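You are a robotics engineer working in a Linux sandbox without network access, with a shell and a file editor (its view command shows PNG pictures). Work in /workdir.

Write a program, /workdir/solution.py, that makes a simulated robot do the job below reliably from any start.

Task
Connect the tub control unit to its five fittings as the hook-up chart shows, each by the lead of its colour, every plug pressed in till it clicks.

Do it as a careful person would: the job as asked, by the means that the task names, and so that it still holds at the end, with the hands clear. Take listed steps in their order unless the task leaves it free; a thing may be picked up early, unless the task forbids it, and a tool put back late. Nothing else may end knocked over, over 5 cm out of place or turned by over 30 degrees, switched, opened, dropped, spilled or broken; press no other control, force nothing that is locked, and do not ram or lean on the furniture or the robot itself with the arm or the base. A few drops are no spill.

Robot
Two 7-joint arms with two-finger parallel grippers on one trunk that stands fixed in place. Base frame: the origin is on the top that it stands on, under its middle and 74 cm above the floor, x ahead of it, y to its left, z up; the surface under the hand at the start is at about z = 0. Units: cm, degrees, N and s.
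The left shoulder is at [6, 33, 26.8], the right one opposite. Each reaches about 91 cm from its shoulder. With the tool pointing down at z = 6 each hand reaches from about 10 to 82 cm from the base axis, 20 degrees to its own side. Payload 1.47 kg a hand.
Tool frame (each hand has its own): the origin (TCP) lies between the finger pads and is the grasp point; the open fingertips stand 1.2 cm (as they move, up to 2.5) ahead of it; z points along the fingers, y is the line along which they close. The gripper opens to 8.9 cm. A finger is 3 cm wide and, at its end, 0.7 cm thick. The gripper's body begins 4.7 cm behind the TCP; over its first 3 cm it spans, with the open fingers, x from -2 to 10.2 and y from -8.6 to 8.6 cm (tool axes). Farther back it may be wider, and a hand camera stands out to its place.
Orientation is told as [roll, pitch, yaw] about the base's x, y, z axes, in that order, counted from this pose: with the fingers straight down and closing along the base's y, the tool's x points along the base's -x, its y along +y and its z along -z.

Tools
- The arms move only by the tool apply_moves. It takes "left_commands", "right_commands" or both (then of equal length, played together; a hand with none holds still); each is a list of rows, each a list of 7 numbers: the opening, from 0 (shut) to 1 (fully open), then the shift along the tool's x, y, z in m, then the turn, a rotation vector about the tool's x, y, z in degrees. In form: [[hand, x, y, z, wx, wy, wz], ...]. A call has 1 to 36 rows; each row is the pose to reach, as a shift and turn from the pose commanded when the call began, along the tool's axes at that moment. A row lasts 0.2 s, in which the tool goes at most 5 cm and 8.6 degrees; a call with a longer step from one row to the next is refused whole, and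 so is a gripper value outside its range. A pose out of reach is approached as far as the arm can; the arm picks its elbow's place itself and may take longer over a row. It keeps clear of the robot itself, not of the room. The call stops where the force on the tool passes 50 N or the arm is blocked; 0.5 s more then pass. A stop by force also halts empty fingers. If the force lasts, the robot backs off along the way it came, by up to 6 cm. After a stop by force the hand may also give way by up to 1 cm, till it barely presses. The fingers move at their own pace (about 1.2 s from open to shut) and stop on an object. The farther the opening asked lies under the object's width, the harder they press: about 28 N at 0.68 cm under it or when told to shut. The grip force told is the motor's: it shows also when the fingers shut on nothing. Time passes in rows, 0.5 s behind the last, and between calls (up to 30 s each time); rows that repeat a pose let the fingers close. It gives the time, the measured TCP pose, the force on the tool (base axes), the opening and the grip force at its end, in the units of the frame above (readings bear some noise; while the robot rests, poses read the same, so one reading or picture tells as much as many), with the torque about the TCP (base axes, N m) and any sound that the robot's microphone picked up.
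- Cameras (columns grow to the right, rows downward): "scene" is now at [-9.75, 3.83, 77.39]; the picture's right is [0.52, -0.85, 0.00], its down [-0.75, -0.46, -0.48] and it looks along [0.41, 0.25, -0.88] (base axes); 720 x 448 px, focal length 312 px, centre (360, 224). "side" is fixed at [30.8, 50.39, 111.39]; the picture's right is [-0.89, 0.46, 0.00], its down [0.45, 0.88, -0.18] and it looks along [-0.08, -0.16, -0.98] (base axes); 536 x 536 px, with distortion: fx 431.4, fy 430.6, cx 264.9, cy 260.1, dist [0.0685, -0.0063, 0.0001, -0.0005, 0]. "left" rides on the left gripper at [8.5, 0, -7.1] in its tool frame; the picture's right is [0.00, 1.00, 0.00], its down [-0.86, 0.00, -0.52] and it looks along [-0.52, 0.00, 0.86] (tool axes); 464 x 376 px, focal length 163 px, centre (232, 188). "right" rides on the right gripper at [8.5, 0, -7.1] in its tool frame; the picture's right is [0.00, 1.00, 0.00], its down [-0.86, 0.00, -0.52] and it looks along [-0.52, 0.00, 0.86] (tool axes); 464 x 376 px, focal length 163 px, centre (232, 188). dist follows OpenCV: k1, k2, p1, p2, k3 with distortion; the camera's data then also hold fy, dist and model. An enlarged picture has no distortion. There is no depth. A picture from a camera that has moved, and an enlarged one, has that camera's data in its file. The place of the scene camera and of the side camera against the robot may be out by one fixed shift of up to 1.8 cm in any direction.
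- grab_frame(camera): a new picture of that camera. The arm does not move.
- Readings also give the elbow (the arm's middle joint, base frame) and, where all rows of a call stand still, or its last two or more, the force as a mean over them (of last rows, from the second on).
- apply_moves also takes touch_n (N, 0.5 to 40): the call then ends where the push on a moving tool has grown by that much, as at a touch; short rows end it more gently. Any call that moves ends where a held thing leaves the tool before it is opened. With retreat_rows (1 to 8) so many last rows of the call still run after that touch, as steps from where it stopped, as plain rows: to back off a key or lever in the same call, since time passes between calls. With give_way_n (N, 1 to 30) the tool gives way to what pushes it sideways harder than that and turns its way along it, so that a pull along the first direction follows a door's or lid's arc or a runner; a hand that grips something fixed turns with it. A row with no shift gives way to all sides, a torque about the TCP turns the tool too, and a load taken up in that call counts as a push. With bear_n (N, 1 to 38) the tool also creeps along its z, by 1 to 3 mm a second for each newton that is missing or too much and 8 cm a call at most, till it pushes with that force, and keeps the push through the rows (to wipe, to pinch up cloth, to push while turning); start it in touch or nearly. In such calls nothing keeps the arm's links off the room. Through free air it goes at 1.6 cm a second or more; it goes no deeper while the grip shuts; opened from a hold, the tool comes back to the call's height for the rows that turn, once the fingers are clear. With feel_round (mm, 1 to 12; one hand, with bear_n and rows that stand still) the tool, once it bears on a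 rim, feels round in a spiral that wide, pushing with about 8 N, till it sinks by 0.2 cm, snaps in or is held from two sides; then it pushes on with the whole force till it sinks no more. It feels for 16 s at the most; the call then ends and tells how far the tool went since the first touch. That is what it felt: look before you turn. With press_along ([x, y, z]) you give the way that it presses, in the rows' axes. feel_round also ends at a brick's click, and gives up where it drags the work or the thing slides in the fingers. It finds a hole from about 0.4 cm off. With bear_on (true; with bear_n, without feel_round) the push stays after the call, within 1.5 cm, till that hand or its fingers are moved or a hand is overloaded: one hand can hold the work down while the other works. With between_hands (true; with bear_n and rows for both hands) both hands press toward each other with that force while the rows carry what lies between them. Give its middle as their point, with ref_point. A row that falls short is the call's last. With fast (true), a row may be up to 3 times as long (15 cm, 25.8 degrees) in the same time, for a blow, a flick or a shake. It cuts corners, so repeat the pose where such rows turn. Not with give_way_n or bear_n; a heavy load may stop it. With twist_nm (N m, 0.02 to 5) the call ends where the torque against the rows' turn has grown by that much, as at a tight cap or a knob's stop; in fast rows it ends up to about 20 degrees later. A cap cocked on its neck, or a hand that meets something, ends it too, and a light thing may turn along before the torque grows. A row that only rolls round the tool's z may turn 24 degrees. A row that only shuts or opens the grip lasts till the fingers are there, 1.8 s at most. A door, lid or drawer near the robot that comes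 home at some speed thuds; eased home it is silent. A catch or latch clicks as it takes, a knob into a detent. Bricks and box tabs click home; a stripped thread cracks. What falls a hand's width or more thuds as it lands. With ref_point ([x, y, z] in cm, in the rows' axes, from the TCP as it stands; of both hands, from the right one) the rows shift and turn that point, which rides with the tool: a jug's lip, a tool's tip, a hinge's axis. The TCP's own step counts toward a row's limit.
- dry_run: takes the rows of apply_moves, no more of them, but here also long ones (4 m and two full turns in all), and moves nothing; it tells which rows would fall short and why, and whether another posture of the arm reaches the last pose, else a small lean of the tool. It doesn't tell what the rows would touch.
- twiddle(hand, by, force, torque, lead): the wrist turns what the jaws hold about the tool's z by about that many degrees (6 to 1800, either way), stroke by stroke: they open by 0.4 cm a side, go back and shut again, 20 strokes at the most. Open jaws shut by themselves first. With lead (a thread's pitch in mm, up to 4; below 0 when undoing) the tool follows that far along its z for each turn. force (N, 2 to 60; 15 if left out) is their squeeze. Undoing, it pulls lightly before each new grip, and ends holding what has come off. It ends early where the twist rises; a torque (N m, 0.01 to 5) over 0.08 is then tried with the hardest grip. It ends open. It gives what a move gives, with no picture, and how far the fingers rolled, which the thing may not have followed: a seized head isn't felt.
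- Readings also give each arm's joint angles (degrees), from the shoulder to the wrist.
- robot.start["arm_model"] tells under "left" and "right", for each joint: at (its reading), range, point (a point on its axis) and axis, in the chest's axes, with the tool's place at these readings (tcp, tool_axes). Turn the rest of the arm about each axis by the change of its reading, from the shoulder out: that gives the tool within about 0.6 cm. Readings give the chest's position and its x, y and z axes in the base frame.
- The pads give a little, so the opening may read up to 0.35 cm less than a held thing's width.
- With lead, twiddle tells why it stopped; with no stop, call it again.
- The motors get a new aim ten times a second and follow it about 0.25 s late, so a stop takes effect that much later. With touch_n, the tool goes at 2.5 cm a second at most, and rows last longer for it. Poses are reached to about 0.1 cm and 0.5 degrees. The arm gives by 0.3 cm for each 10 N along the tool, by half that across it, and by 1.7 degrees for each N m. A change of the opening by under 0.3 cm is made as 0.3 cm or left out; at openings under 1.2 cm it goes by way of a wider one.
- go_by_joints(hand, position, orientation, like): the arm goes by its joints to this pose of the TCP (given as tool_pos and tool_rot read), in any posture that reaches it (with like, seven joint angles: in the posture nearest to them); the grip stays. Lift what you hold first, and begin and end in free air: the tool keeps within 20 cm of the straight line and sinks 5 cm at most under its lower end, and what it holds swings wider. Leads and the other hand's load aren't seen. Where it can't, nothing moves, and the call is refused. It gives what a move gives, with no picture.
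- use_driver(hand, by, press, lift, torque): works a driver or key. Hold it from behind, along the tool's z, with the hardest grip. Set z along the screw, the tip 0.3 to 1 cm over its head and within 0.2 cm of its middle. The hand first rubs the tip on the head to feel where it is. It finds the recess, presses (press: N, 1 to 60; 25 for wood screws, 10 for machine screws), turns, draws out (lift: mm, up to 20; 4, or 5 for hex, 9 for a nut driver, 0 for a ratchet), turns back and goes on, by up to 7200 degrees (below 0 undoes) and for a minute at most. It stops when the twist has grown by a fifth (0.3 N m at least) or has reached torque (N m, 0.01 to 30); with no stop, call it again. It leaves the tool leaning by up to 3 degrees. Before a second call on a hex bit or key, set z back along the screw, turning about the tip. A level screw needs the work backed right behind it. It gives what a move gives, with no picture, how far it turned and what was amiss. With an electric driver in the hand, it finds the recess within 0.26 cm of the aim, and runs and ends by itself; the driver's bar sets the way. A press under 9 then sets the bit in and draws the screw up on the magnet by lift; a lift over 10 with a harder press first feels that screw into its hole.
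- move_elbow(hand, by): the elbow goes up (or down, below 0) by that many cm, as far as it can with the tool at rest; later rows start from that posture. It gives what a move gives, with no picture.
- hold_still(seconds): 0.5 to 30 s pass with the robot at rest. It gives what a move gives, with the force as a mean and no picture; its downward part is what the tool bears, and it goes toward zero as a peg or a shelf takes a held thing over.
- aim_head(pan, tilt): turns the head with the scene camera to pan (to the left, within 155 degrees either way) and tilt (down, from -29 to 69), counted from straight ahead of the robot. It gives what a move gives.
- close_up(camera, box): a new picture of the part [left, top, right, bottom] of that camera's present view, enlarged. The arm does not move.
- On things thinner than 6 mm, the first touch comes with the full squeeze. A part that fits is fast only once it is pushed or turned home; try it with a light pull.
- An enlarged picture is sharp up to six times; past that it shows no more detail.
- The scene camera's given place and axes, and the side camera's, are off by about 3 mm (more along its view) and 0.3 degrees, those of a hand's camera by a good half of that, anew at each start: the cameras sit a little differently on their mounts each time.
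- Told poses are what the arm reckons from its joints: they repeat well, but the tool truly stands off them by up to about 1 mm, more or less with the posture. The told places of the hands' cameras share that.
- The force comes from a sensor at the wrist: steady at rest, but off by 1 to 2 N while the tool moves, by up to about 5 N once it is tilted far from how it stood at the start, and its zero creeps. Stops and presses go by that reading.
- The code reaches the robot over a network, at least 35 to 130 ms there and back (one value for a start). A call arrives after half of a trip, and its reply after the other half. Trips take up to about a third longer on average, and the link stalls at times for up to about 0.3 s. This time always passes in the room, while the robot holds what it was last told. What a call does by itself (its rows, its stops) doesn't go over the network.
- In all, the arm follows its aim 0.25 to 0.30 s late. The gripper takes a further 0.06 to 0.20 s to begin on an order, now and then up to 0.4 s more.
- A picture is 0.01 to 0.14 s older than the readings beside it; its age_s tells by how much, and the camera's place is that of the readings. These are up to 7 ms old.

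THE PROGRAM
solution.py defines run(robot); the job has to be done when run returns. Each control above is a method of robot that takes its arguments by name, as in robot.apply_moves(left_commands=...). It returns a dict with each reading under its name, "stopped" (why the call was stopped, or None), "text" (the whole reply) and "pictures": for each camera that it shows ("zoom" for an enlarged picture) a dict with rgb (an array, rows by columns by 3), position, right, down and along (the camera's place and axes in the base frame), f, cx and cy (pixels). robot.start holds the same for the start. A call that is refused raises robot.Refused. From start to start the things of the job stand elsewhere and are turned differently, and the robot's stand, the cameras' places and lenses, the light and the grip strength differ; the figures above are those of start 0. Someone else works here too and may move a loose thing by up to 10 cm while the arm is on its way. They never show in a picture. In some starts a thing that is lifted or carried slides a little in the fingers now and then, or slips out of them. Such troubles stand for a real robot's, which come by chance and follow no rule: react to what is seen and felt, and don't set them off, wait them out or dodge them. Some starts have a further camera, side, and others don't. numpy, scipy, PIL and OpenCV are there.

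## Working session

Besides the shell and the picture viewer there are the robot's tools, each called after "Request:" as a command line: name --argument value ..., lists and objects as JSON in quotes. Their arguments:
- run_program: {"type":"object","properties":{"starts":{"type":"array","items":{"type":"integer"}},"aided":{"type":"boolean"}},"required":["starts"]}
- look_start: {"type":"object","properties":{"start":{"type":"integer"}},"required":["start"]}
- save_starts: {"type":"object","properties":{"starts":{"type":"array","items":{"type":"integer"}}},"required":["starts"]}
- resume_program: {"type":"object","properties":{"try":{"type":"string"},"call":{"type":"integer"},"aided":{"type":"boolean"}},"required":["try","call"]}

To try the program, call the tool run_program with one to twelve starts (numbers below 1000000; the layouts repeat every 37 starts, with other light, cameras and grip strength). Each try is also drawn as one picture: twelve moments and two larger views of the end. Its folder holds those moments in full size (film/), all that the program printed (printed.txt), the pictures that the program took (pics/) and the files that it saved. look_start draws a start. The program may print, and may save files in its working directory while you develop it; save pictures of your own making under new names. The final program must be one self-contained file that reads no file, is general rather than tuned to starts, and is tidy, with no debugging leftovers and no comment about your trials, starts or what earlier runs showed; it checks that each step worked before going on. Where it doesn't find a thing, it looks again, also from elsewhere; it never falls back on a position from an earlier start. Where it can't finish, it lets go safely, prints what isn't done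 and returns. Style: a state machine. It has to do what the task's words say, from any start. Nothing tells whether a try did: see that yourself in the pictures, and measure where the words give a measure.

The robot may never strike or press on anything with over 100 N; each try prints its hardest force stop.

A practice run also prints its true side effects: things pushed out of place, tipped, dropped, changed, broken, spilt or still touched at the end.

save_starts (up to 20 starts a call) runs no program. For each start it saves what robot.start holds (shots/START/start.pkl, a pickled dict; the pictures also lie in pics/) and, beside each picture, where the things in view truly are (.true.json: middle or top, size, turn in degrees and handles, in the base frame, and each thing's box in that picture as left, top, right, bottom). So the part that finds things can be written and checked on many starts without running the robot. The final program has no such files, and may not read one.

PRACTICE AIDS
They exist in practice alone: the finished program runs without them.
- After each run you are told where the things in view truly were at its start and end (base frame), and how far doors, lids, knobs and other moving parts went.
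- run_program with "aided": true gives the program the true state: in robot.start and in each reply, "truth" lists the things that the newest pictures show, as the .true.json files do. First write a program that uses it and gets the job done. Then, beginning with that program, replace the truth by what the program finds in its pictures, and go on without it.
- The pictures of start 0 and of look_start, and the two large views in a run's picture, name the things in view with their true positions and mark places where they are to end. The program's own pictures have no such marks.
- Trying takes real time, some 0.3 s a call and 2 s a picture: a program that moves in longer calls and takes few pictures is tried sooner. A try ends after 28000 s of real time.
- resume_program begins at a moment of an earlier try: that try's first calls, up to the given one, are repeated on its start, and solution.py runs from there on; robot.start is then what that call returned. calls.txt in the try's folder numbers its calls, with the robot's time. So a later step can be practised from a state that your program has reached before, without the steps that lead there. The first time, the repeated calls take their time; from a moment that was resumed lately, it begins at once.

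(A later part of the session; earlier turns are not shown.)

```bash
cd /workdir; cat dev/body.py dev/room.py dev/harness.py
```

```text
from core import *

# ---------------------------------------------------------------- the robot


class Setback(Exception):
    """A step did not work out. The job goes on from what the hands then hold."""


class Body:
    """The robot's controls in terms of poses in the base frame."""

    def __init__(self, robot):
        self.robot, self.state, self.sounds = robot, robot.start, []
        self.grip = {hand: 1.0 for hand in HANDS}
        self.mount = {hand: np.zeros(6) for hand in HANDS}
        self.lens = {hand: robot.start['pictures'][hand] for hand in HANDS}
        self.camera = {hand: self.pose(hand).inverse() * Picture(self.lens[hand]).told for hand in HANDS}

    def do(self, control, **arguments):
        self.state = getattr(self.robot, control)(**arguments)
        self.sounds += [line for line in self.state['text'].splitlines() if line.startswith('heard')]

    def pose(self, hand):
        turned = Rotation.from_euler('xyz', self.state[hand + '_tool_rot'], degrees=True)
        return Pose(self.state[hand + '_tool_pos'], turned.as_matrix() @ TOOL_DOWN)

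    def joints(self, hand):
        return np.array(self.state[hand + '_joint angles'])

    def force(self, hand):
        return np.array(self.state.get(hand + '_mean force', self.state[hand + '_wrist_force']))

    def opening(self, hand):
        return self.state[hand + '_gripper_width']

    def holds_plug(self, hand):
        return self.grip[hand] == 0 and 1.25 < self.opening(hand) < 1.9

    def rest(self, seconds):
        self.do('hold_still', seconds=seconds)

    def raise_elbow(self, hand):
        self.do('move_elbow', hand=hand, by=25)

    def rows(self, hand, start, poses):
        return [[self.grip[hand], *map(float, start.local(pose.p) / 100),
                 *map(float, Rotation.from_matrix(start.R.T @ pose.R).as_rotvec(degrees=True))]
                for pose in poses]

    def track(self, ways, step, swing):
        """The figures of each hand, row by row, from where it is through its list of poses."""
        track = [np.array([figures_of(self.pose(hand)) for hand in ways])]
        for goals in zip(*ways.values()):
            start = track[-1]
            leg = np.array([figures_toward(*args) for args in zip(ways, start, goals)]) - start
            turned = np.linalg.norm(leg[:, 3:5], axis=1) + np.abs(leg[:, 5])
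            count = int(np.ceil(max(np.linalg.norm(leg[:, :3], axis=1).max() / step, turned.max() / swing, 0.5)))
            track += [start + leg * row / count for row in range(1, count + 1)]
        return np.array(track)

    def follow(self, ways, step=4.0, swing=8.0, settle=2, smooth=False, **options):
        """Takes each hand through its list of poses, all in step. False if it didn't get there.

        Smooth moves are averaged over the period of a hanging lead, so that it hardly swings.
        """
        track = self.track(ways, step, swing)
        calls = int(np.ceil((len(track) - 1) / min(24, 168 // swing)))
        for rows in np.array_split(np.arange(1, len(track)), calls):
            part = track[rows[0] - 1:rows[-1] + 1]
            if smooth:
                part = np.pad(part, ((7, 8), (0, 0), (0, 0)), 'edge')
                part = np.concatenate([part[:1], sliding_window_view(part, 9, 0) @ SWING_FILTER])
            part = np.pad(part, ((0, settle if rows[-1] == len(track) - 1 else 0), (0, 0), (0, 0)), 'edge')[:37]
            poses = {hand: [pose_of(figures) for figures in part[:, k]] for k, hand in enumerate(ways)}
            self.do('apply_moves', **options, **{
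                hand + '_commands': self.rows(hand, poses[hand][0], poses[hand][1:]) for hand in ways})
            if self.state['stopped']:
                return False
            if any(apart(self.pose(hand), poses[hand][-1]) > 1.0 for hand in ways):
                self.rest(0.5)
            if any(apart(self.pose(hand), poses[hand][-1]) > 1.5 for hand in ways):
                return False
        return True

    def attempt(self, hand, *poses, **options):
        return self.follow({hand: poses}, **options)

    def move_both(self, ways, **options):
        if not self.follow(ways, **options):
            raise Setback(self.state['stopped'] or 'a pose was out of reach')

    def move(self, hand, *poses, **options):
        self.move_both({hand: poses}, **options)

    def assume(self, hand, pose, posture):
        """Goes to a pose in free air by the joints, so that the arm's posture doesn't drift over time."""
        turned = Rotation.from_matrix(pose.R @ TOOL_DOWN.T).as_euler('xyz', degrees=True)
        try:
            self.do('go_by_joints', hand=hand, position=pose.p.tolist(), orientation=turned.tolist(), like=posture)
        except self.robot.Refused:
            self.move(hand, pose)

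    def can_reach(self, hand, *poses):
        way = [pose_of(figures) for figures in self.track({hand: poses}, 20.0, 30.0)[:, 0]]
        return 'fall short' not in self.robot.dry_run(**{hand + '_commands': self.rows(hand, way[0], way[1:])})['text']

    def nudge(self, hand, shift, rows=3, **options):
        """Shifts the pose that the hand is told to keep, whatever pushes it off that pose."""
        start = self.pose(hand)
        self.do('apply_moves', **options, **{hand + '_commands': self.rows(hand, start, [start.shifted(shift)] * rows)})

    def set_opening(self, hand, cm):
        self.grip[hand] = float(np.clip(cm / FULL_OPENING, 0, 1))
        self.nudge(hand, np.zeros(3), 2)

    def look(self, hand):
        return Picture(self.robot.grab_frame(camera=hand)['pictures'][hand], self.mount[hand])

    def look_at(self, hand, points, margin=6):
        """An enlarged picture of the part of a hand camera's view that holds these points."""
        view = Picture(self.lens[hand])
        view.pose = (self.pose(hand) * self.camera[hand]).nudged(self.mount[hand])
        size = view.size.astype(float)
        uv = view.project(np.reshape(points, (-1, 3)))
        low, high = np.clip(uv.min(0) - margin, 0, size), np.clip(uv.max(0) + margin, 0, size)
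        span = size * np.clip(((high - low) / size).max(), 1 / 6, 1)
        corner = np.clip((low + high - span) / 2, 0, size - span)
        box = [float(v) for v in (*corner, *(corner + span))]
        return Picture(self.robot.close_up(camera=hand, box=box)['pictures']['zoom'], self.mount[hand])
from plugs import *

# ---------------------------------------------------------------- keeping clear of things


def block(pose, low, high):
    """A box in a pose's axes as planes: outward normals, and their distances from the origin."""
    normals = np.concatenate([pose.R.T, -pose.R.T])
    return normals, normals @ pose.p + np.concatenate([high, np.negative(low)])


def cut(*solids):
    return tuple(np.concatenate(part) for part in zip(*solids))


def distance_to(solids, points):
    return np.min([(points @ normals.T - limits).max(-1) for normals, limits in solids], 0)


def board_solids(board):
    """The slab, the control unit and the row of fittings, each filled in down to the table."""
    level = Pose(board.p, frame(UP, board.x))
    plan = block(level, [-20.7, -2.3, -50], [20.7, 19.2, 50])
    return [cut(plan, block(board, [-50, -50, -50], [50, 50, -3.2])),
            cut(plan, block(board, [-12.3, -2.5, -50], [12.3, 50, 0.2])),
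            cut(plan, block(board, [-50, 8.5, -50], [50, 50, 0.6]))]


def chart_solid(chart):
    """The sheet and the room behind it."""
    level = Pose(chart.p, frame(UP, chart.x))
    return cut(block(chart, [-21.5, -50, -50], [21.5, 50, 0.5]), block(level, [-50, -9.5, -50], [50, 11, 14]))


def gripper_points(opening):
    """Points on the outside of a gripper with its camera, in the tool frame."""
    half = opening / 2
    boxes = [((-1.5, 1.5), half + 0.8, (1.0, 2.55)), ((-1.5, 1.5), half + 1.5, (-2.0, 1.0)),
             ((-1.8, 1.8), half + 3.4, (-4.0, -2.0)), ((-1.8, 1.8), half + 5.3, (-7.0, -4.0)),
             ((-3.8, 3.8), 4.8, (-30.0, -6.0)), ((-5.5, 0.0), 3.5, (-12.0, -8.0)), ((3.6, 11.2), 2.2, (-12.0, -6.5))]
    return np.concatenate([np.stack(np.meshgrid(np.linspace(*x, 3), np.linspace(-y, y, 5), np.linspace(*z, 4)), -1)
                           .reshape(-1, 3) for x, y, z in boxes])


def grip_from_above(plug, flat, camera_to_tip, lean):
    """Tool pose for a lying plug. The gripper leans toward the cord; its fingertips clear what the plug lies on."""
    top = across(UP, plug.z)
    if flat:
        top = max((plug.x, -plug.x, plug.y, -plug.y), key=lambda face: face @ top)
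    R = turn(np.cross(plug.z, top), lean) @ frame(-top, plug.z if camera_to_tip else -plug.z)
    corners = np.array([[-1.5, 0, 2.55], [1.5, 0, 2.55]]) @ R.T
    lowest = corners[np.argmin(corners @ top)] if lean else corners.mean(0)
    return Pose(middle_of(plug) - 0.6 * top - np.sign(lean) * 0.7 * plug.z - lowest, R)
"""Practice harness: logs, checkpoints, overlays."""
import sys,pickle,time,os,traceback,re
import job
from job import *
from dbg import *
LAY=pickle.load(open('/workdir/dev/layouts.pkl','rb'))
class Proxy:
    def __init__(s,robot,n=0): s.__dict__.update(r=robot,n=n,Refused=robot.Refused,start=robot.start,log=open('log.txt','w'),last=None,truth=None)
    def __getattr__(s,name):
        f=getattr(s.r,name)
        def call(**kw):
            s.n+=1
            try: rep=f(**kw)
            except s.Refused as e:
                print(s.n,name,'REFUSED',e,file=s.log,flush=True); raise
            if rep.get('truth'): s.truth=rep['truth']
            line='%d %s'%(s.n,name)
            if 't' in rep and 'left_tool_pos' in rep:
                hs=[h for h in HANDS if h+'_commands' in kw or kw.get('hand')==h]
                line+=' t%.1f'%rep['t']
                for h in hs:
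                    line+=' | %s n%d p%s F%s w%.2f q%s'%(h[0],len(kw.get(h+'_commands',[])),np.round(rep[h+'_tool_pos'],2).tolist(),np.round(rep.get(h+'_mean force',rep[h+'_wrist_force']),1).tolist(),rep[h+'_gripper_width'],[round(x) for x in rep[h+'_joint angles']])
            ex=[l[:260] for l in extra(rep) if l.strip() and not l.startswith(('picture','Picture'))] if name not in('grab_frame','close_up','move_elbow') else []
            print(line,' '.join(ex).replace('\n',' '),file=s.log,flush=True)
            return rep
        return call
def vs_truth(P,colour,plug):
    if not P.truth: return ''
    T=[t for t in (P.truth if isinstance(P.truth,list) else P.truth['things']) if t['name']==colour+' plug']
    if not T: return ''
    c=plug.at([0,0,(PIN[colour]-4.2)/2]); t=min(T,key=lambda t:np.linalg.norm(c-t['centre']))
    return 'TRUE-mine %s yaw %s tilt %s (mine %.0f)'%(plug.local(t['centre'])-plug.local(c),t.get('yaw'),t.get('tilt'),angle(plug.z,-UP))
def setup(robot,resume=None):
    N=0
    if resume:
        st=pickle.load(open(resume,'rb')); N=st['n']
        robot.start['pictures']=st['body']['lens']
    P=Proxy(robot,N); J=Job(P); state='survey'
    if resume:
        J.__dict__.update(st['job']); J.body.__dict__.update(st['body']); state=st['state']
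        if 'left_tool_pos' in robot.start: J.body.state=robot.start
    D={'pics':[]}; T0=time.time()
    def say(*a): print('   #',*a,file=P.log,flush=True)
    J.__dict__['say']=say
    def checkpoint(state):
        b={k:v for k,v in J.body.__dict__.items() if k!='robot'}
        b['state']={k:v for k,v in b['state'].items() if k not in('pictures','truth')}
        os.makedirs('ck',exist_ok=True)
        pickle.dump(dict(n=P.n,state=state,body=b,job={k:v for k,v in J.__dict__.items() if k!='body' and not callable(v)}),open('ck/%d.pkl'%P.n,'wb'))
    def wrap_state(name):
        f=getattr(J,name)
        def g():
            checkpoint(name); say('[%d t%.0f r%.0f]'%(P.n,J.body.state['t'],time.time()-T0),name,J.todo[0][0] if J.todo else '')
            try: return f()
            except Setback as e:
                print('   # SETBACK',e,file=P.log,flush=True); raise
        J.__dict__[name]=g
    for name in STATES:
        if hasattr(J,name): wrap_state(name)
    fit0=job.fit_plug
    def fit(colour,pictures,guess,leeway,*a,**k):
        plug,q=fit0(colour,pictures,guess,leeway,*a,**k)
        who=sys._getframe(1).f_code.co_name
        d=guess.inverse()*plug
        print('   # fit',len(D['pics']),who,colour,'q%.2f'%q,'mid',middle_of(plug),'ax',plug.z,'wide %.0f'%bearing(plug.y),'d',middle_of(d)+[0,0,1.5],Rotation.from_matrix(d.R).as_rotvec(degrees=True).round(0),vs_truth(P,colour,plug),file=P.log,flush=True)
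        for p in pictures: D['pics'].append(('%d %s %.2f'%(P.n,who[:8],q),p,None,plug,colour,guess))
        return plug,q
    job.fit_plug=fit
    return J,P,D,state
STATES=['survey','read_chart','pick','take','let_hang','plug_port','plug_fitting','unplug','recover','finish','inspect','give_up']
def start_number():
    return int(re.search(r'start(\d+)',os.path.basename(os.getcwd())).group(1))
def true_chart(J):
    t=[t for t in LAY[start_number()%37] if t['name']=='hook-up chart']
    c,yaw=(t[0]['centre'],t[0]['yaw']) if t else ([60,30,13.4],-90)
    f=heading(yaw-90); n=f*np.cos(np.radians(27))+UP*np.sin(np.radians(27))
    J.chart=Pose(np.array(c)+f*2.2,frame(n,heading(yaw)))
    J.station=J.free_station()
    J.todo=[('blue',1,'KEYPAD'),('red',2,'DRAIN'),('green',3,'LEVEL'),('yellow',4,'LIGHT'),('orange',5,'HEAT')]
def go(robot,resume=None,patch=None):
    J,P,D,state=setup(robot,resume)
    if patch: patch(J,P,D)
    try: J.run(state)
    except Exception: traceback.print_exc(file=sys.stdout)
    finally:
        save('D',D); print('END n',P.n,'t',J.body.state['t'],'seated',list(J.seated))
```

```bash
cd /workdir; cat dev/plugs.py; cat dev/ik.py dev/sim2.py; cat dev/lg.sh
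```

```text
from core import *

# ---------------------------------------------------------------- seeing plugs

# Hue range (degrees) of each lead's colour, and its least saturation: as a rule, and where it shines.
SHADES = {'red': (-20, 11, 0.5, 0.4), 'orange': (11, 28, 0.6, 0.52), 'yellow': (37, 62, 0.55, 0.45),
          'green': (80, 170, 0.25, 0.15), 'blue': (200, 260, 0.33, 0.14)}


def colour_mask(picture, colour, pale=False):
    low, high, saturation = *SHADES[colour][:2], SHADES[colour][2 + pale]
    smooth = cv2.GaussianBlur(picture.rgb.astype(np.float32) / 255, (0, 0), 0.5 + picture.f / 1500)
    hue, sat, value = cv2.split(cv2.cvtColor(smooth, cv2.COLOR_RGB2HSV))
    return (((hue - low) % 360 < high - low) & (sat > saturation) & (value * sat > (0.018 if pale else 0.04))).astype(np.uint8)


def plug_stencil(direction, step):
    """Weights that answer to a plug's body and boot with nothing of its colour around."""
    points = grid(Pose([0, 0, 0], np.eye(3)), 3.2, 3.2, step)
    along, aside = points @ heading(direction), np.abs(points @ heading(direction + 90))
    zones = [((np.abs(along) < 1.4) & (aside < 0.62), 0.8),
             ((along < -1.5) & (along > -2.9) & (aside < 0.2), 0.2),
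             ((np.abs(along) < 1.5) & (aside > 1.0) & (aside < 1.4), -0.4),
             ((along > 1.75) & (along < 2.4) & (aside < 0.8), -0.25),
             ((along < -1.9) & (along > -2.9) & (aside > 0.6) & (aside < 1.1), -0.25)]
    return sum(zone * weight / zone.sum() for zone, weight in zones).astype(np.float32)


def spot_plugs(picture, mask, plane, half_width, half_height, directions, step=0.15):
    """Plug-shaped patches on a plane, best first: (score, the body's middle, the tip's direction)."""
    points = grid(plane, half_width, half_height, step)
    flat = picture.sample(mask.astype(np.float32), points)
    scores = np.array([cv2.filter2D(flat, -1, plug_stencil(d, step), borderType=cv2.BORDER_CONSTANT)
                       for d in directions])
    best, found = scores.max(0), []
    while best.max() > 0.5 and len(found) < 12:
        at = np.unravel_index(best.argmax(), best.shape)
        found.append((best[at], points[at], plane.R @ heading(directions[scores[:, at[0], at[1]].argmax()])))
        best[np.linalg.norm(points - points[at], axis=-1) < 1.6] = 0
    return found


def plug_pose(middle, axis, wide):
    """A plug's pose: origin in the body's front face, z to the tip, y the wide way."""
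    axis = unit(axis)
    return Pose(middle + axis * BODY / 2, frame(axis, np.cross(wide, axis)))


def middle_of(plug):
    return plug.at([0, 0, -BODY / 2])


def plug_shape(colour):
    """Corner points of a plug's body and of its boot."""
    ring = np.array([heading(a) for a in range(0, 360, 10)])
    if colour == FLAT:
        edge = 0.21
        core = np.array([[x * (RADIUS - edge), y * (0.83 - edge), z]
                         for x in (-1, 1) for y in (-1, 1) for z in (-edge, edge - BODY)])
        ball = np.array([unit(v) for v in np.indices((3, 3, 3)).reshape(3, -1).T - 1 if v.any()])
        body = (core[:, None] + edge * ball).reshape(-1, 3)
    else:
        body = np.concatenate([ring * radius - UP * back for radius, back in
                               ((0.63, 0), (RADIUS, 0.12), (RADIUS, BODY - 0.12), (0.63, BODY))])
    return body, np.concatenate([ring * 0.47 - UP * BODY, ring * 0.28 - UP * (BODY + BOOT)])


def outline_distance(corners, pixels):
    """Distance of pixels outside (below 0: inside) the convex outline of some corners."""
    hull = corners[cv2.convexHull(corners.astype(np.float32), returnPoints=False)[:, 0]]
    edges = np.roll(hull, -1, 0) - hull
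    normals = edges[:, ::-1] * [1, -1] / np.maximum(np.linalg.norm(edges, axis=1, keepdims=True), 1e-9)
    return (pixels @ normals.T - (hull * normals).sum(1)).max(1)


def outline_misses(picture, pixels, plug, shape):
    parts = [outline_distance(picture.project(plug.at(part)), pixels) for part in shape]
    return (np.min(parts, 0) + 0.5) * picture.depth(plug.p) / picture.f


def outline_pixels(picture, mask, plug, shape, reach):
    """Edge pixels of a colour's patches near a plug's expected outline."""
    contours = cv2.findContours(mask, cv2.RETR_EXTERNAL, cv2.CHAIN_APPROX_NONE)[0]
    pixels = np.concatenate([c[:, 0] for c in contours if len(c) > 20] + [np.zeros((0, 2))]).astype(float)
    pixels = pixels[((pixels > 0) & (pixels < picture.size - 1)).all(1)]
    pixels = pixels[np.abs(outline_misses(picture, pixels, plug, shape)) < reach]
    return pixels[::max(1, len(pixels) // 200)]


def overlap(picture, mask, plug, shape):
    """How well a colour's patch and a plug's outline cover each other, from 0 to 1."""
    drawn = np.zeros_like(mask)
    for part in shape:
        hull = cv2.convexHull(picture.project(plug.at(part)).astype(np.float32))
        cv2.fillConvexPoly(drawn, np.int32(hull * 16), 1, shift=4)
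    near = cv2.distanceTransform(1 - drawn, cv2.DIST_L2, 3) < 0.4 * picture.f / picture.depth(plug.p)
    return (drawn & mask).sum() / max(((drawn | mask) * near).sum(), 1)


def fit_plug(colour, pictures, guess, leeway):
    """The plug pose whose outline fits the pictures, and how well it does in the worst of them.

    leeway: how far the guess may be off, along and about its own axes.
    """
    return max((fit_outline(plug_shape(colour), [(picture, colour_mask(picture, colour, pale)) for picture in pictures],
                            guess, leeway) for pale in (False, True)), key=lambda fit: fit[1])


def fit_outline(shape, views, guess, leeway):
    middle = Pose([0, 0, -BODY / 2], np.eye(3))
    leeway, change = np.array(leeway, float), np.zeros(6)

    def posed(state):
        return (guess * middle).nudged(state * leeway) * middle.inverse()

    def residuals(state, edges, scale):
        plug, out = posed(state), [state * 0.1]
        for picture, pixels in edges:
            miss = outline_misses(picture, pixels, plug, shape) / scale
            out.append(np.sign(miss) * np.sqrt(np.log1p(miss ** 2) * 10 / len(pixels)))
        return np.concatenate(out)

    for reach, scale in ((0.8, 0.25), (0.4, 0.08), (0.2, 0.03)):
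        edges = [(picture, outline_pixels(picture, mask, posed(change), shape, reach)) for picture, mask in views]
        if min(len(pixels) for _, pixels in edges) < 20:
            return guess, 0.0
        change = least_squares(residuals, change, max_nfev=25, ftol=1e-4, args=(edges, scale)).x
    plug = posed(change)
    return plug, min(overlap(picture, mask, plug, shape) for picture, mask in views)


def crossing(first, second):
    """The point on the first of two rays (origin, direction) that is nearest to the second."""
    lengths = np.linalg.lstsq(np.stack([first[1], -second[1]], 1), second[0] - first[0], rcond=None)[0]
    return first[0] + lengths[0] * first[1]


def around(point, reach):
    """The corners of a cube about a point."""
    return point + reach * (np.indices((2, 2, 2)).reshape(3, -1).T * 2 - 1)
import sys,pickle
sys.path.insert(0,'/workdir/dev')
from plugs import *
from lib import Kin
from dbg import *
M=pickle.load(open('/workdir/shots/0/start.pkl','rb'))['arm_model']
K={h:Kin(M[h]) for h in HANDS}
def fk(h,q):
    p,R,P,A=K[h].fk(np.array(q,float)); return Pose(p,R)
def jac(h,q):
    a,B,P,A=K[h].fk(q); return a,B,np.r_[np.cross(A,a-P).T/100,A.T],P
def path(h,start,goals,step=4,swing=8):
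    tr=[figures_of(start)]
    for g in goals:
        s=tr[-1]; leg=figures_toward(h,s,g)-s
        n=int(np.ceil(max(np.linalg.norm(leg[:3])/step,(np.linalg.norm(leg[3:5])+abs(leg[5]))/swing,.5)))
        tr+=[s+leg*k/n for k in range(1,n+1)]
    return [pose_of(f) for f in tr[1:]]
def track(h,q,poses,W=np.ones(7),pref=None,gain=0,sub=1):
    q=np.array(q,float); Q=[]
    for T in poses:
        for it in range(8):
            a,B,J,P=jac(h,q)
            e=np.r_[(T.p-a)/100,Rotation.from_matrix(T.R@B.T).as_rotvec()]
            Ji=(W[:,None]*J.T)@np.linalg.inv((J*W)@J.T+1e-5*np.eye(6))
            dq=np.degrees(Ji@e)
            if pref is not None and it<2: dq+=gain*(np.eye(7)-Ji@J)@(pref-q)
            q=q+dq
        Q.append(q.copy())
    return np.array(Q)
if __name__=='__main__':
    from exp import WORK
    R=lambda p,s: tool_for(np.array(p,float),-UP,heading(s),WORK['right'])
    cases=[('right',[25,-16,13,93,4,103,72],lambda T:[T.shifted([0,-4,-5]),R([36,-12,27],-85)],[66,-52,-56,152,29,49,-95]),
      ('right',[66,-52,-56,152,29,49,-95],lambda T:[R([34,15,27],-70),R([27,18,20],-70),R([26,18,18],-70)],[154,-44,-89,135,62,10,-121]),
      ('right',[122,-44,-114,100,15,95,-120],lambda T:[fk('right',[31,-39,-54,158,40,61,-119])],[31,-39,-54,158,40,61,-119]),
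      ('right',[54,-32,-50,127,40,84,-102],lambda T:[fk('right',[25,-16,13,93,4,103,72])],[25,-16,13,93,4,103,72]),
      ('left',[-50,-36,72,120,71,77,84],lambda T:[fk('left',[-106,-36,115,76,57,112,47])],[-106,-36,115,76,57,112,47]),
      ('left',[-57,13,3,137,16,47,25],lambda T:[Pose([*T.p[:2],45],T.R),upright([34,55,54],30,15),upright([35,15,54],-30,15),fk('left',[-22,-8,65,84,14,86,-26])],[-22,-8,65,84,14,86,-26])]
    for h,q,g,res in cases:
        T=fk(h,q); print(h,track(h,q,path(h,T,g(T)))[-1].round(),'real',res)
from ik import *
from job import *
B=board_pose(20.55,30,5.4,0)
def sock(n,e,h,H,tilt=0): 
    S=B.at([*SOCKETS[n],0]); ax=unit(B.z*(1-tilt)+UP*tilt)
    return tool_for(S+ax*h,-ax,B.R@heading(e),H)
def go(h,q,tag,*goals):
    Q=track(h,q,path(h,fk(h,q),goals,2,4)); rng=K[h].rng
    m=np.minimum(Q-rng[:,0],rng[:,1]-Q); i=np.unravel_index(m.argmin(),m.shape)
    print(' %-6s'%tag,Q[-1].round().astype(int),'margin %.0f(j%d) q4min %.0f |q6|min %.0f maxstep %.0f'%(m.min(),i[1]+1,Q[:,3].min(),np.abs(Q[:,5]).min(),np.abs(np.diff(Q,axis=0)).max()),'err %.1f'%apart(fk(h,Q[-1]),goals[-1]))
    return Q[-1]
if __name__=='__main__':
  for q0 in ([27,11,30,116,45,45,87],[-16,40,83,118,-9,34,123],[70,20,-40,116,70,60,75]):
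    print(q0); H=working_hold(44)
    q=go('right',np.array(q0,float),'above',sock('KEYPAD',0,7,H,0.6)); q=go('right',q,'seat',sock('KEYPAD',0,2.2,H),sock('KEYPAD',0,0,H))
    T=fk('right',q); q=go('right',q,'off',T.shifted(3.5*B.z+5*B.x)); q=go('right',q,'away',Pose(T.p+3.5*B.z+9*B.x+10*UP,sock('KEYPAD',0,7,H,0.6).R),upright([36,8,37],-10))
  for n,e,y in (('DRAIN',30,34.4),('LEVEL',45,30),('LIGHT',50,25.6),('HEAT',35,21.2)):
   for tilt in (0,0.5):
    print(n,tilt); H=working_hold(40)
    q=track('right',np.array([27,11,30,116,45,45,87.]),path('right',fk('right',[27,11,30,116,45,45,87]),[level_tool([28.5,y-19,19],-60)]))[-1]
    q=go('right',q,'above',sock(n,e,8,H,tilt)); q=go('right',q,'seat',sock(n,e,2.2,H),sock(n,e,0,H))
    T=fk('right',q); s=B.R@heading(e); q=go('right',q,'away',T.shifted(3.5*B.z+5*s),Pose(T.p+3.5*B.z+9*s+10*UP,sock(n,e,7,H,tilt).R),upright([36,8,37],-10))
#!/bin/bash
# lg.sh run from to [width]
awk -v a=$2 -v b=$3 '{ if ($1 ~ /^[0-9]+$/) n=$1; if (n>=a && n<=b) print }' /workdir/runs/$1/log.txt | grep -v "close_up\|grab_frame\|move_elbow" | sed 's/apply_moves/mv/; s/, /,/g; s/  */ /g; s/stopped in row.*changed by as much.*/TOUCH/; s/ hand out of reach,approached as far as the arm can//' | cut -c1-${4:-170}
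```

```bash
cd /workdir; nproc; free -g; for r in 027_start0 027_start1 027_start4 027_start6; do echo == $r; grep -E "# \[|SETBACK" runs/$r/log.txt | cut -c1-120; done
```

```text
2
               total        used        free      shared  buff/cache   available
Mem:               3           0           3           0           0           3
Swap:              0           0           0
== 027_start0
   # [0 t0 r0] survey 
   # [22 t29 r56] pick blue
   # [34 t51 r111] take blue
   # [56 t88 r247] let_hang blue
   # [61 t108 r327] take blue
   # [86 t140 r439] plug_port blue
   # [112 t183 r591] plug_fitting blue
   # SETBACK a pose was out of reach
   # [131 t226 r746] recover blue
   # [132 t229 r750] pick red
   # [145 t254 r817] take red
   # [162 t283 r931] let_hang red
   # [167 t304 r1023] take red
   # [182 t322 r1086] plug_port red
   # [207 t368 r1318] plug_fitting red
   # SETBACK the plug did not click
   # [222 t391 r1396] recover red
   # [222 t391 r1396] plug_fitting red
   # SETBACK the plug did not click
   # [237 t412 r1466] recover red
   # [237 t412 r1466] plug_fitting red
   # SETBACK the plug did not click
   # [252 t433 r1537] recover red
   # [252 t433 r1537] plug_fitting red
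   # SETBACK the plug did not click
   # [267 t453 r1605] recover red
== 027_start1
   # [0 t0 r0] survey 
   # [22 t28 r53] pick blue
   # [34 t49 r108] take blue
   # [56 t85 r239] let_hang blue
   # [61 t106 r329] take blue
   # [86 t136 r444] plug_port blue
   # [113 t177 r628] plug_fitting blue
   # [139 t218 r750] pick red
   # [152 t242 r810] take red
   # [174 t279 r951] let_hang red
   # [179 t300 r1038] take red
   # [194 t317 r1097] plug_port red
   # [218 t355 r1256] plug_fitting red
   # SETBACK a pose was out of reach
   # [236 t380 r1383] recover red
   # [237 t382 r1389] pick green
   # [264 t424 r1553] take green
   # [280 t449 r1638] let_hang green
   # SETBACK a pose was out of reach
   # [282 t455 r1668] recover green
   # [282 t455 r1668] let_hang green
   # SETBACK a pose was out of reach
   # [284 t458 r1680] recover green
   # [284 t458 r1680] let_hang green
   # SETBACK a pose was out of reach
   # [286 t460 r1692] recover green
   # [286 t460 r1692] let_hang green
   # SETBACK a pose was out of reach
   # [288 t463 r1705] recover green
== 027_start4
   # [0 t0 r0] survey 
   # [22 t28 r55] pick blue
   # [34 t49 r111] take blue
   # [56 t87 r251] let_hang blue
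   # [61 t107 r333] take blue
   # [86 t138 r446] plug_port blue
   # [112 t179 r595] plug_fitting blue
   # [136 t214 r735] pick red
   # [149 t240 r800] take red
   # [166 t268 r912] let_hang red
   # [171 t289 r1009] take red
   # [186 t306 r1071] plug_port red
   # [212 t349 r1302] plug_fitting red
   # SETBACK the plug did not click
   # [227 t371 r1382] recover red
   # [227 t371 r1382] plug_fitting red
   # [247 t399 r1460] pick green
   # [261 t423 r1521] take green
   # [277 t447 r1605] let_hang green
   # SETBACK a pose was out of reach
   # [279 t454 r1634] recover green
   # [279 t454 r1634] let_hang green
   # SETBACK a pose was out of reach
   # [281 t457 r1649] recover green
   # [281 t457 r1649] let_hang green
   # SETBACK a pose was out of reach
   # [283 t459 r1662] recover green
   # [283 t459 r1662] let_hang green
   # SETBACK a pose was out of reach
   # [285 t462 r1676] recover green
== 027_start6
   # [0 t0 r0] survey 
   # [22 t29 r58] pick blue
   # [34 t51 r111] take blue
   # [51 t83 r231] let_hang blue
   # [56 t104 r316] take blue
   # [81 t136 r429] plug_port blue
   # SETBACK the plug has slid in the right hand
   # [89 t150 r484] recover blue
   # [89 t150 r484] let_hang blue
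   # SETBACK stopped in row 9 (right hand): the held thing left the tool; the commanded pose is now the measured one
   # [92 t158 r525] recover blue
   # [92 t158 r525] take blue
   # SETBACK a pose was out of reach
   # [96 t168 r569] recover blue
   # [96 t168 r569] take blue
   # SETBACK a pose was out of reach
   # [98 t170 r580] recover blue
```

```bash
cd /workdir; cat dev/dbg.py dev/vd.py dev/lib.py dev/lay.py dev/mp.py
```

```text
import pickle,numpy as np
np.set_printoptions(suppress=True,precision=2,linewidth=170)
def show(b,h,tag=''):
    L=b.state
    print(tag,h[0],'t',L['t'],'p',L[h+'_tool_pos'],'r',L[h+'_tool_rot'],'F',L.get(h+'_mean force',L[h+'_wrist_force']),'w',L[h+'_gripper_width'],'q',[round(x) for x in L[h+'_joint angles']],'stop',L['stopped'])
def extra(rep):
    return [l for l in rep['text'].split('\n') if not l.startswith(('t:','left_','right_','chest','head pan','left joints','right joints'))]
def save(name,obj): pickle.dump(obj,open(name+'.pkl','wb'))
import cv2
def overlay(picture,mask,plug,shape):
    im=picture.rgb.copy()
    cv2.drawContours(im,cv2.findContours(mask,cv2.RETR_LIST,cv2.CHAIN_APPROX_NONE)[0],-1,(255,255,255),1)
    if plug is not None:
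        for part in shape:
            hull=cv2.convexHull(picture.project(plug.at(part)).astype(np.float32))
            cv2.polylines(im,[np.int32(hull*16)],True,(255,0,255),1,cv2.LINE_AA,4)
    return im
import re
def short(t):
    if 'every row' in t: return 'OK'
    m=re.search(r'row ([\d, ]+) \(row \d+: (.*?); short by ([\d.]+) cm and ([\d.]+) degrees(.*)',t)
    if not m: return t[:150]
    why=m.group(2); why='oth' if 'other arm' in why else 'body' if 'body' in why else 'str' if 'stretched' in why else 'self' if 'itself' in why else why[:25]
    tail='AP' if 'another posture' in m.group(5) else 'ln' if 'tool turned' in m.group(5) else '--'
    return '%s:%s%.0f/%.0f%s'%(m.group(1).replace(', ',''),why,float(m.group(3)),float(m.group(4)),tail)
import sys,pickle
sys.path.insert(0,'/workdir/dev')
from plugs import *
from dbg import *
from mp import montage
D=pickle.load(open(sys.argv[1]+'/D.pkl','rb'))['pics']
idx=list(map(int,sys.argv[3:])) or range(len(D))
ims=[]
for i in idx:
    d=D[i]
    if len(d)<4: ims.append(d[1].rgb if hasattr(d[1],'rgb') else d[1])
    else: ims.append(overlay(d[1],max((colour_mask(d[1],d[4],k) for k in (0,1)),key=lambda m:overlap(d[1],m,d[3],plug_shape(d[4]))),d[3],plug_shape(d[4])))
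cols=int(sys.argv[2])
montage(ims,cols,labels=['%d:%s'%(i,D[i][0]) for i in idx],scale=min(1,3.2/cols))
import numpy as np, cv2, pickle
from scipy.spatial.transform import Rotation as Rot
R0=np.diag([-1.,1,-1])
def rot_of(rpy): return Rot.from_euler('xyz',rpy,degrees=True).as_matrix()@R0
def rpy_of(R): return Rot.from_matrix(R@R0.T).as_euler('xyz',degrees=True)
def unit(v): v=np.asarray(v,float); return v/np.linalg.norm(v)
class Bot:
    def __init__(s,robot):
        s.r=robot; s.last=robot.start; s.grip={'left':1.,'right':1.}; s.pics=[]
    def pose(s,h): return np.array(s.last[h+'_tool_pos'],float), rot_of(s.last[h+'_tool_rot'])
    def rows(s,h,p,R,step=4.5,turn=8.0,grip=None):
        p0,Ra=s.pose(h)
        if R is None: R=Ra
        if p is None: p=p0
        d=Ra.T@(np.asarray(p,float)-p0); w=Rot.from_matrix(Ra.T@R).as_rotvec(degrees=True)
        n=max(1,int(np.ceil(max(np.linalg.norm(d)/step,np.linalg.norm(w)/turn))))
        g=s.grip[h] if grip is None else grip
        return [[g,*(d*k/n/100),*(w*k/n)] for k in range(1,n+1)]
    def move(s,h,p=None,R=None,grip=None,step=4.5,turn=8.0,hold=0,**kw):
        if grip is not None: s.grip[h]=grip
        rows=s.rows(h,p,R,step,turn); rows+= [rows[-1]]*hold
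        rows=[[float(x) for x in r] for r in rows]
        s.last=s.r.apply_moves(**{h+'_commands':rows},**kw)
        return s.last
    def joints(s,h,p,R,like=None):
        kw={} if like is None else {'like':[float(x) for x in like]}
        s.last=s.r.go_by_joints(hand=h,position=[float(x) for x in p],orientation=[float(x) for x in rpy_of(R)],**kw)
        return s.last
    def show(s,h,tag=''):
        L=s.last
        print(tag,'t',L['t'],'pos',L[h+'_tool_pos'],'rot',L[h+'_tool_rot'],'F',L[h+'_wrist_force'],'w',L[h+'_gripper_width'],L[h+'_gripper_force'],'q',L[h+'_joint angles'],'stop',L['stopped'])
    def grab(s,c):
        r=s.r.grab_frame(camera=c); p=r['pictures'][c]; s.pics.append(p); return p
    def zoom(s,c,box):
        r=s.r.close_up(camera=c,box=[float(x) for x in box]); p=r['pictures']['zoom']; s.pics.append(p); return p
def project(pic,P):
    d=np.asarray(P,float)-pic['position']
    z=d@pic['along']
    return np.stack([pic['cx']+pic['f']*(d@pic['right'])/z,pic['cy']+pic['f']*(d@pic['down'])/z],-1)
def ray(pic,uv):
    uv=np.asarray(uv,float)
    return pic['along']+((uv[...,0:1]-pic['cx'])*pic['right']+(uv[...,1:2]-pic['cy'])*pic['down'])/pic['f']
UP=np.array([0,0,1.])
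PIN={'red':1.,'yellow':1.,'blue':1.3,'green':3.,'orange':3.}
def tool_for(p,e,gam):
    """plug axis p (toward the tip), e: unit, across p, toward the gripper; camera on the cord's side"""
    g=np.radians(gam); z=np.cos(g)*p-np.sin(g)*e; x=-np.sin(g)*p-np.cos(g)*e
    return np.stack([x,np.cross(z,x),z],1)
def truth_plugs(rep,col):
    out=[]
    for t in rep['truth'] if isinstance(rep['truth'],list) else rep['truth']['things']:
        if t['name']==col+' plug':
            a=np.radians(t['yaw']); p=np.array([-np.sin(a),np.cos(a),0]); L=PIN[col]+4.2
            out.append((np.array(t['centre'])+p*(L/2-PIN[col]),p))
    return out

def orient(z,x):
    z=unit(z); x=np.asarray(x,float); x=unit(x-(x@z)*z); return np.stack([x,np.cross(z,x),z],1)
CAM=np.array([8.5,0,-7.1])
def view(cam,target,side):
    R=orient(np.asarray(target,float)-cam,side); return np.asarray(cam,float)-R@CAM,R
class Kin:
    def __init__(s,m):
        s.at=np.array(m['at']); s.rng=np.array(m['range']); s.P=np.array(m['point'])+[0,0,26.8]
        s.A=np.array([unit(a) for a in m['axis']]); s.tcp=np.array(m['tcp'])+[0,0,26.8]; s.T=np.array(m['tool_axes']).T
        U,_,V=np.linalg.svd(s.T); s.T=U@V
    def fk(s,q):
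        R=np.eye(3);t=np.zeros(3);P=[];A=[]
        Rs=Rot.from_rotvec(s.A*np.radians(q-s.at)[:,None]).as_matrix()
        for i in range(7):
            P.append(R@s.P[i]+t);A.append(R@s.A[i])
            t=t+R@(s.P[i]-Rs[i]@s.P[i]);R=R@Rs[i]
        return R@s.tcp+t,R@s.T,np.array(P),np.array(A)
    def ik(s,p,R,q0,pref=None,it=100):
        q=np.array(q0,float); pref=q.copy() if pref is None else np.array(pref,float)
        for k in range(it):
            a,B,P,A=s.fk(q)
            e=np.r_[p-a,20*Rot.from_matrix(R@B.T).as_rotvec()]
            J=np.r_[np.cross(A,a-P).T,20*A.T]
            Ji=J.T@np.linalg.inv(J@J.T+0.5*np.eye(6))
            dq=np.degrees(Ji@e)+(0.2 if k<it*.7 else 0)*(np.eye(7)-Ji@J)@(pref-q)
            dq*=min(1,15/np.abs(dq).max())
            q=np.clip(q+dq,s.rng[:,0]+2,s.rng[:,1]-2)
        return q,np.linalg.norm(e)
def board_axes(yaw):
    Z=Rot.from_euler('z',yaw,degrees=True).as_matrix(); s,c=np.sin(np.radians(25)),np.cos(np.radians(25))
    return Z@[0,-1,0],Z@[c,0,s],Z@[-s,0,c]
UV={'1':(-8.8,0),'2':(-4.4,0),'3':(0,0),'4':(4.4,0),'5':(8.8,0),'DRAIN':(-16.7,10.8),'KEYPAD':(-7.8,10.8),'LIGHT':(1.2,10.8),'LEVEL':(9,10.8),'HEAT':(16.7,10.8)}
def path(b,h,way,step=4.5,turn=8.0,hold=0):
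    for k,(p,R) in enumerate(way):
        b.move(h,p,R,step=step,turn=turn,hold=hold if k==len(way)-1 else 0)
    return b.last
def yawR(a): return rot_of([0,0,a])
import sys,pickle
sys.path.insert(0,'/workdir/dev')
from plugs import *
from lib import truth_plugs
from mp import montage
L=pickle.load(open('/workdir/dev/layouts.pkl','rb'))
C={'red':(255,0,0),'blue':(0,0,255),'yellow':(200,180,0),'green':(0,160,0),'orange':(255,120,0)}
def draw(s,k=3.0):
    im=np.full((int(85*k),int(110*k),3),255,np.uint8)
    P=lambda p:(int((85-p[1])*k),int((78-p[0])*k))
    cv2.rectangle(im,P((19.5,9.5)),P((39.5,50.5)),(120,120,120),-1)
    for h in ((6,33),(6,-33),(0,0)): cv2.circle(im,P(h),int(5*k),(0,0,0),1)
    for t in L[s]:
        if t['name']=='hook-up chart':
            c=np.array(t['centre']); a=heading(t['yaw']); b=heading(t['yaw']+90)
            cv2.polylines(im,[np.array([P(c+a*i*21+b*j*9) for i,j in((1,1),(1,-1),(-1,-1),(-1,1))])],True,(0,0,0),1)
        if t['name'].endswith('lead'):
            cv2.polylines(im,[np.array([P(c) for c in t['corners']])],True,C[t['name'].split()[0]],1)
    for col in C:
        for F,p in truth_plugs({'truth':L[s]},col):
            cv2.line(im,P(F),P(F-p*3.5),C[col],4); cv2.line(im,P(F),P(F+p*PIN[col]),(0,0,0),1)
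    return im
if __name__=='__main__':
    S=list(map(int,sys.argv[2:]))
    montage([draw(s) for s in S],int(sys.argv[1]),labels=S)
import pickle,sys,numpy as np,cv2
from PIL import Image
def montage(ims,cols,path='/workdir/dev/m.png',labels=None,scale=1):
    ims=[cv2.resize(i,None,fx=scale,fy=scale,interpolation=cv2.INTER_AREA if scale<1 else cv2.INTER_CUBIC) if scale!=1 else i.copy() for i in ims]
    h=max(i.shape[0] for i in ims); w=max(i.shape[1] for i in ims)
    rows=(len(ims)+cols-1)//cols
    M=np.zeros((rows*h,cols*w,3),np.uint8)
    for k,i in enumerate(ims):
        if i.ndim==2: i=np.dstack([i]*3)
        i=np.ascontiguousarray(i)
        cv2.putText(i,str(labels[k] if labels is not None else k),(4,16),0,0.55,(255,0,255),2)
        M[k//cols*h:k//cols*h+i.shape[0],k%cols*w:k%cols*w+i.shape[1]]=i
    Image.fromarray(M).save(path)
if __name__=='__main__':
    P=pickle.load(open(sys.argv[1]+'/pics.pkl','rb'))
    idx=list(map(int,sys.argv[3:])) or list(range(len(P)))
    montage([P[i]['rgb'] for i in idx],int(sys.argv[2]),labels=idx)
```

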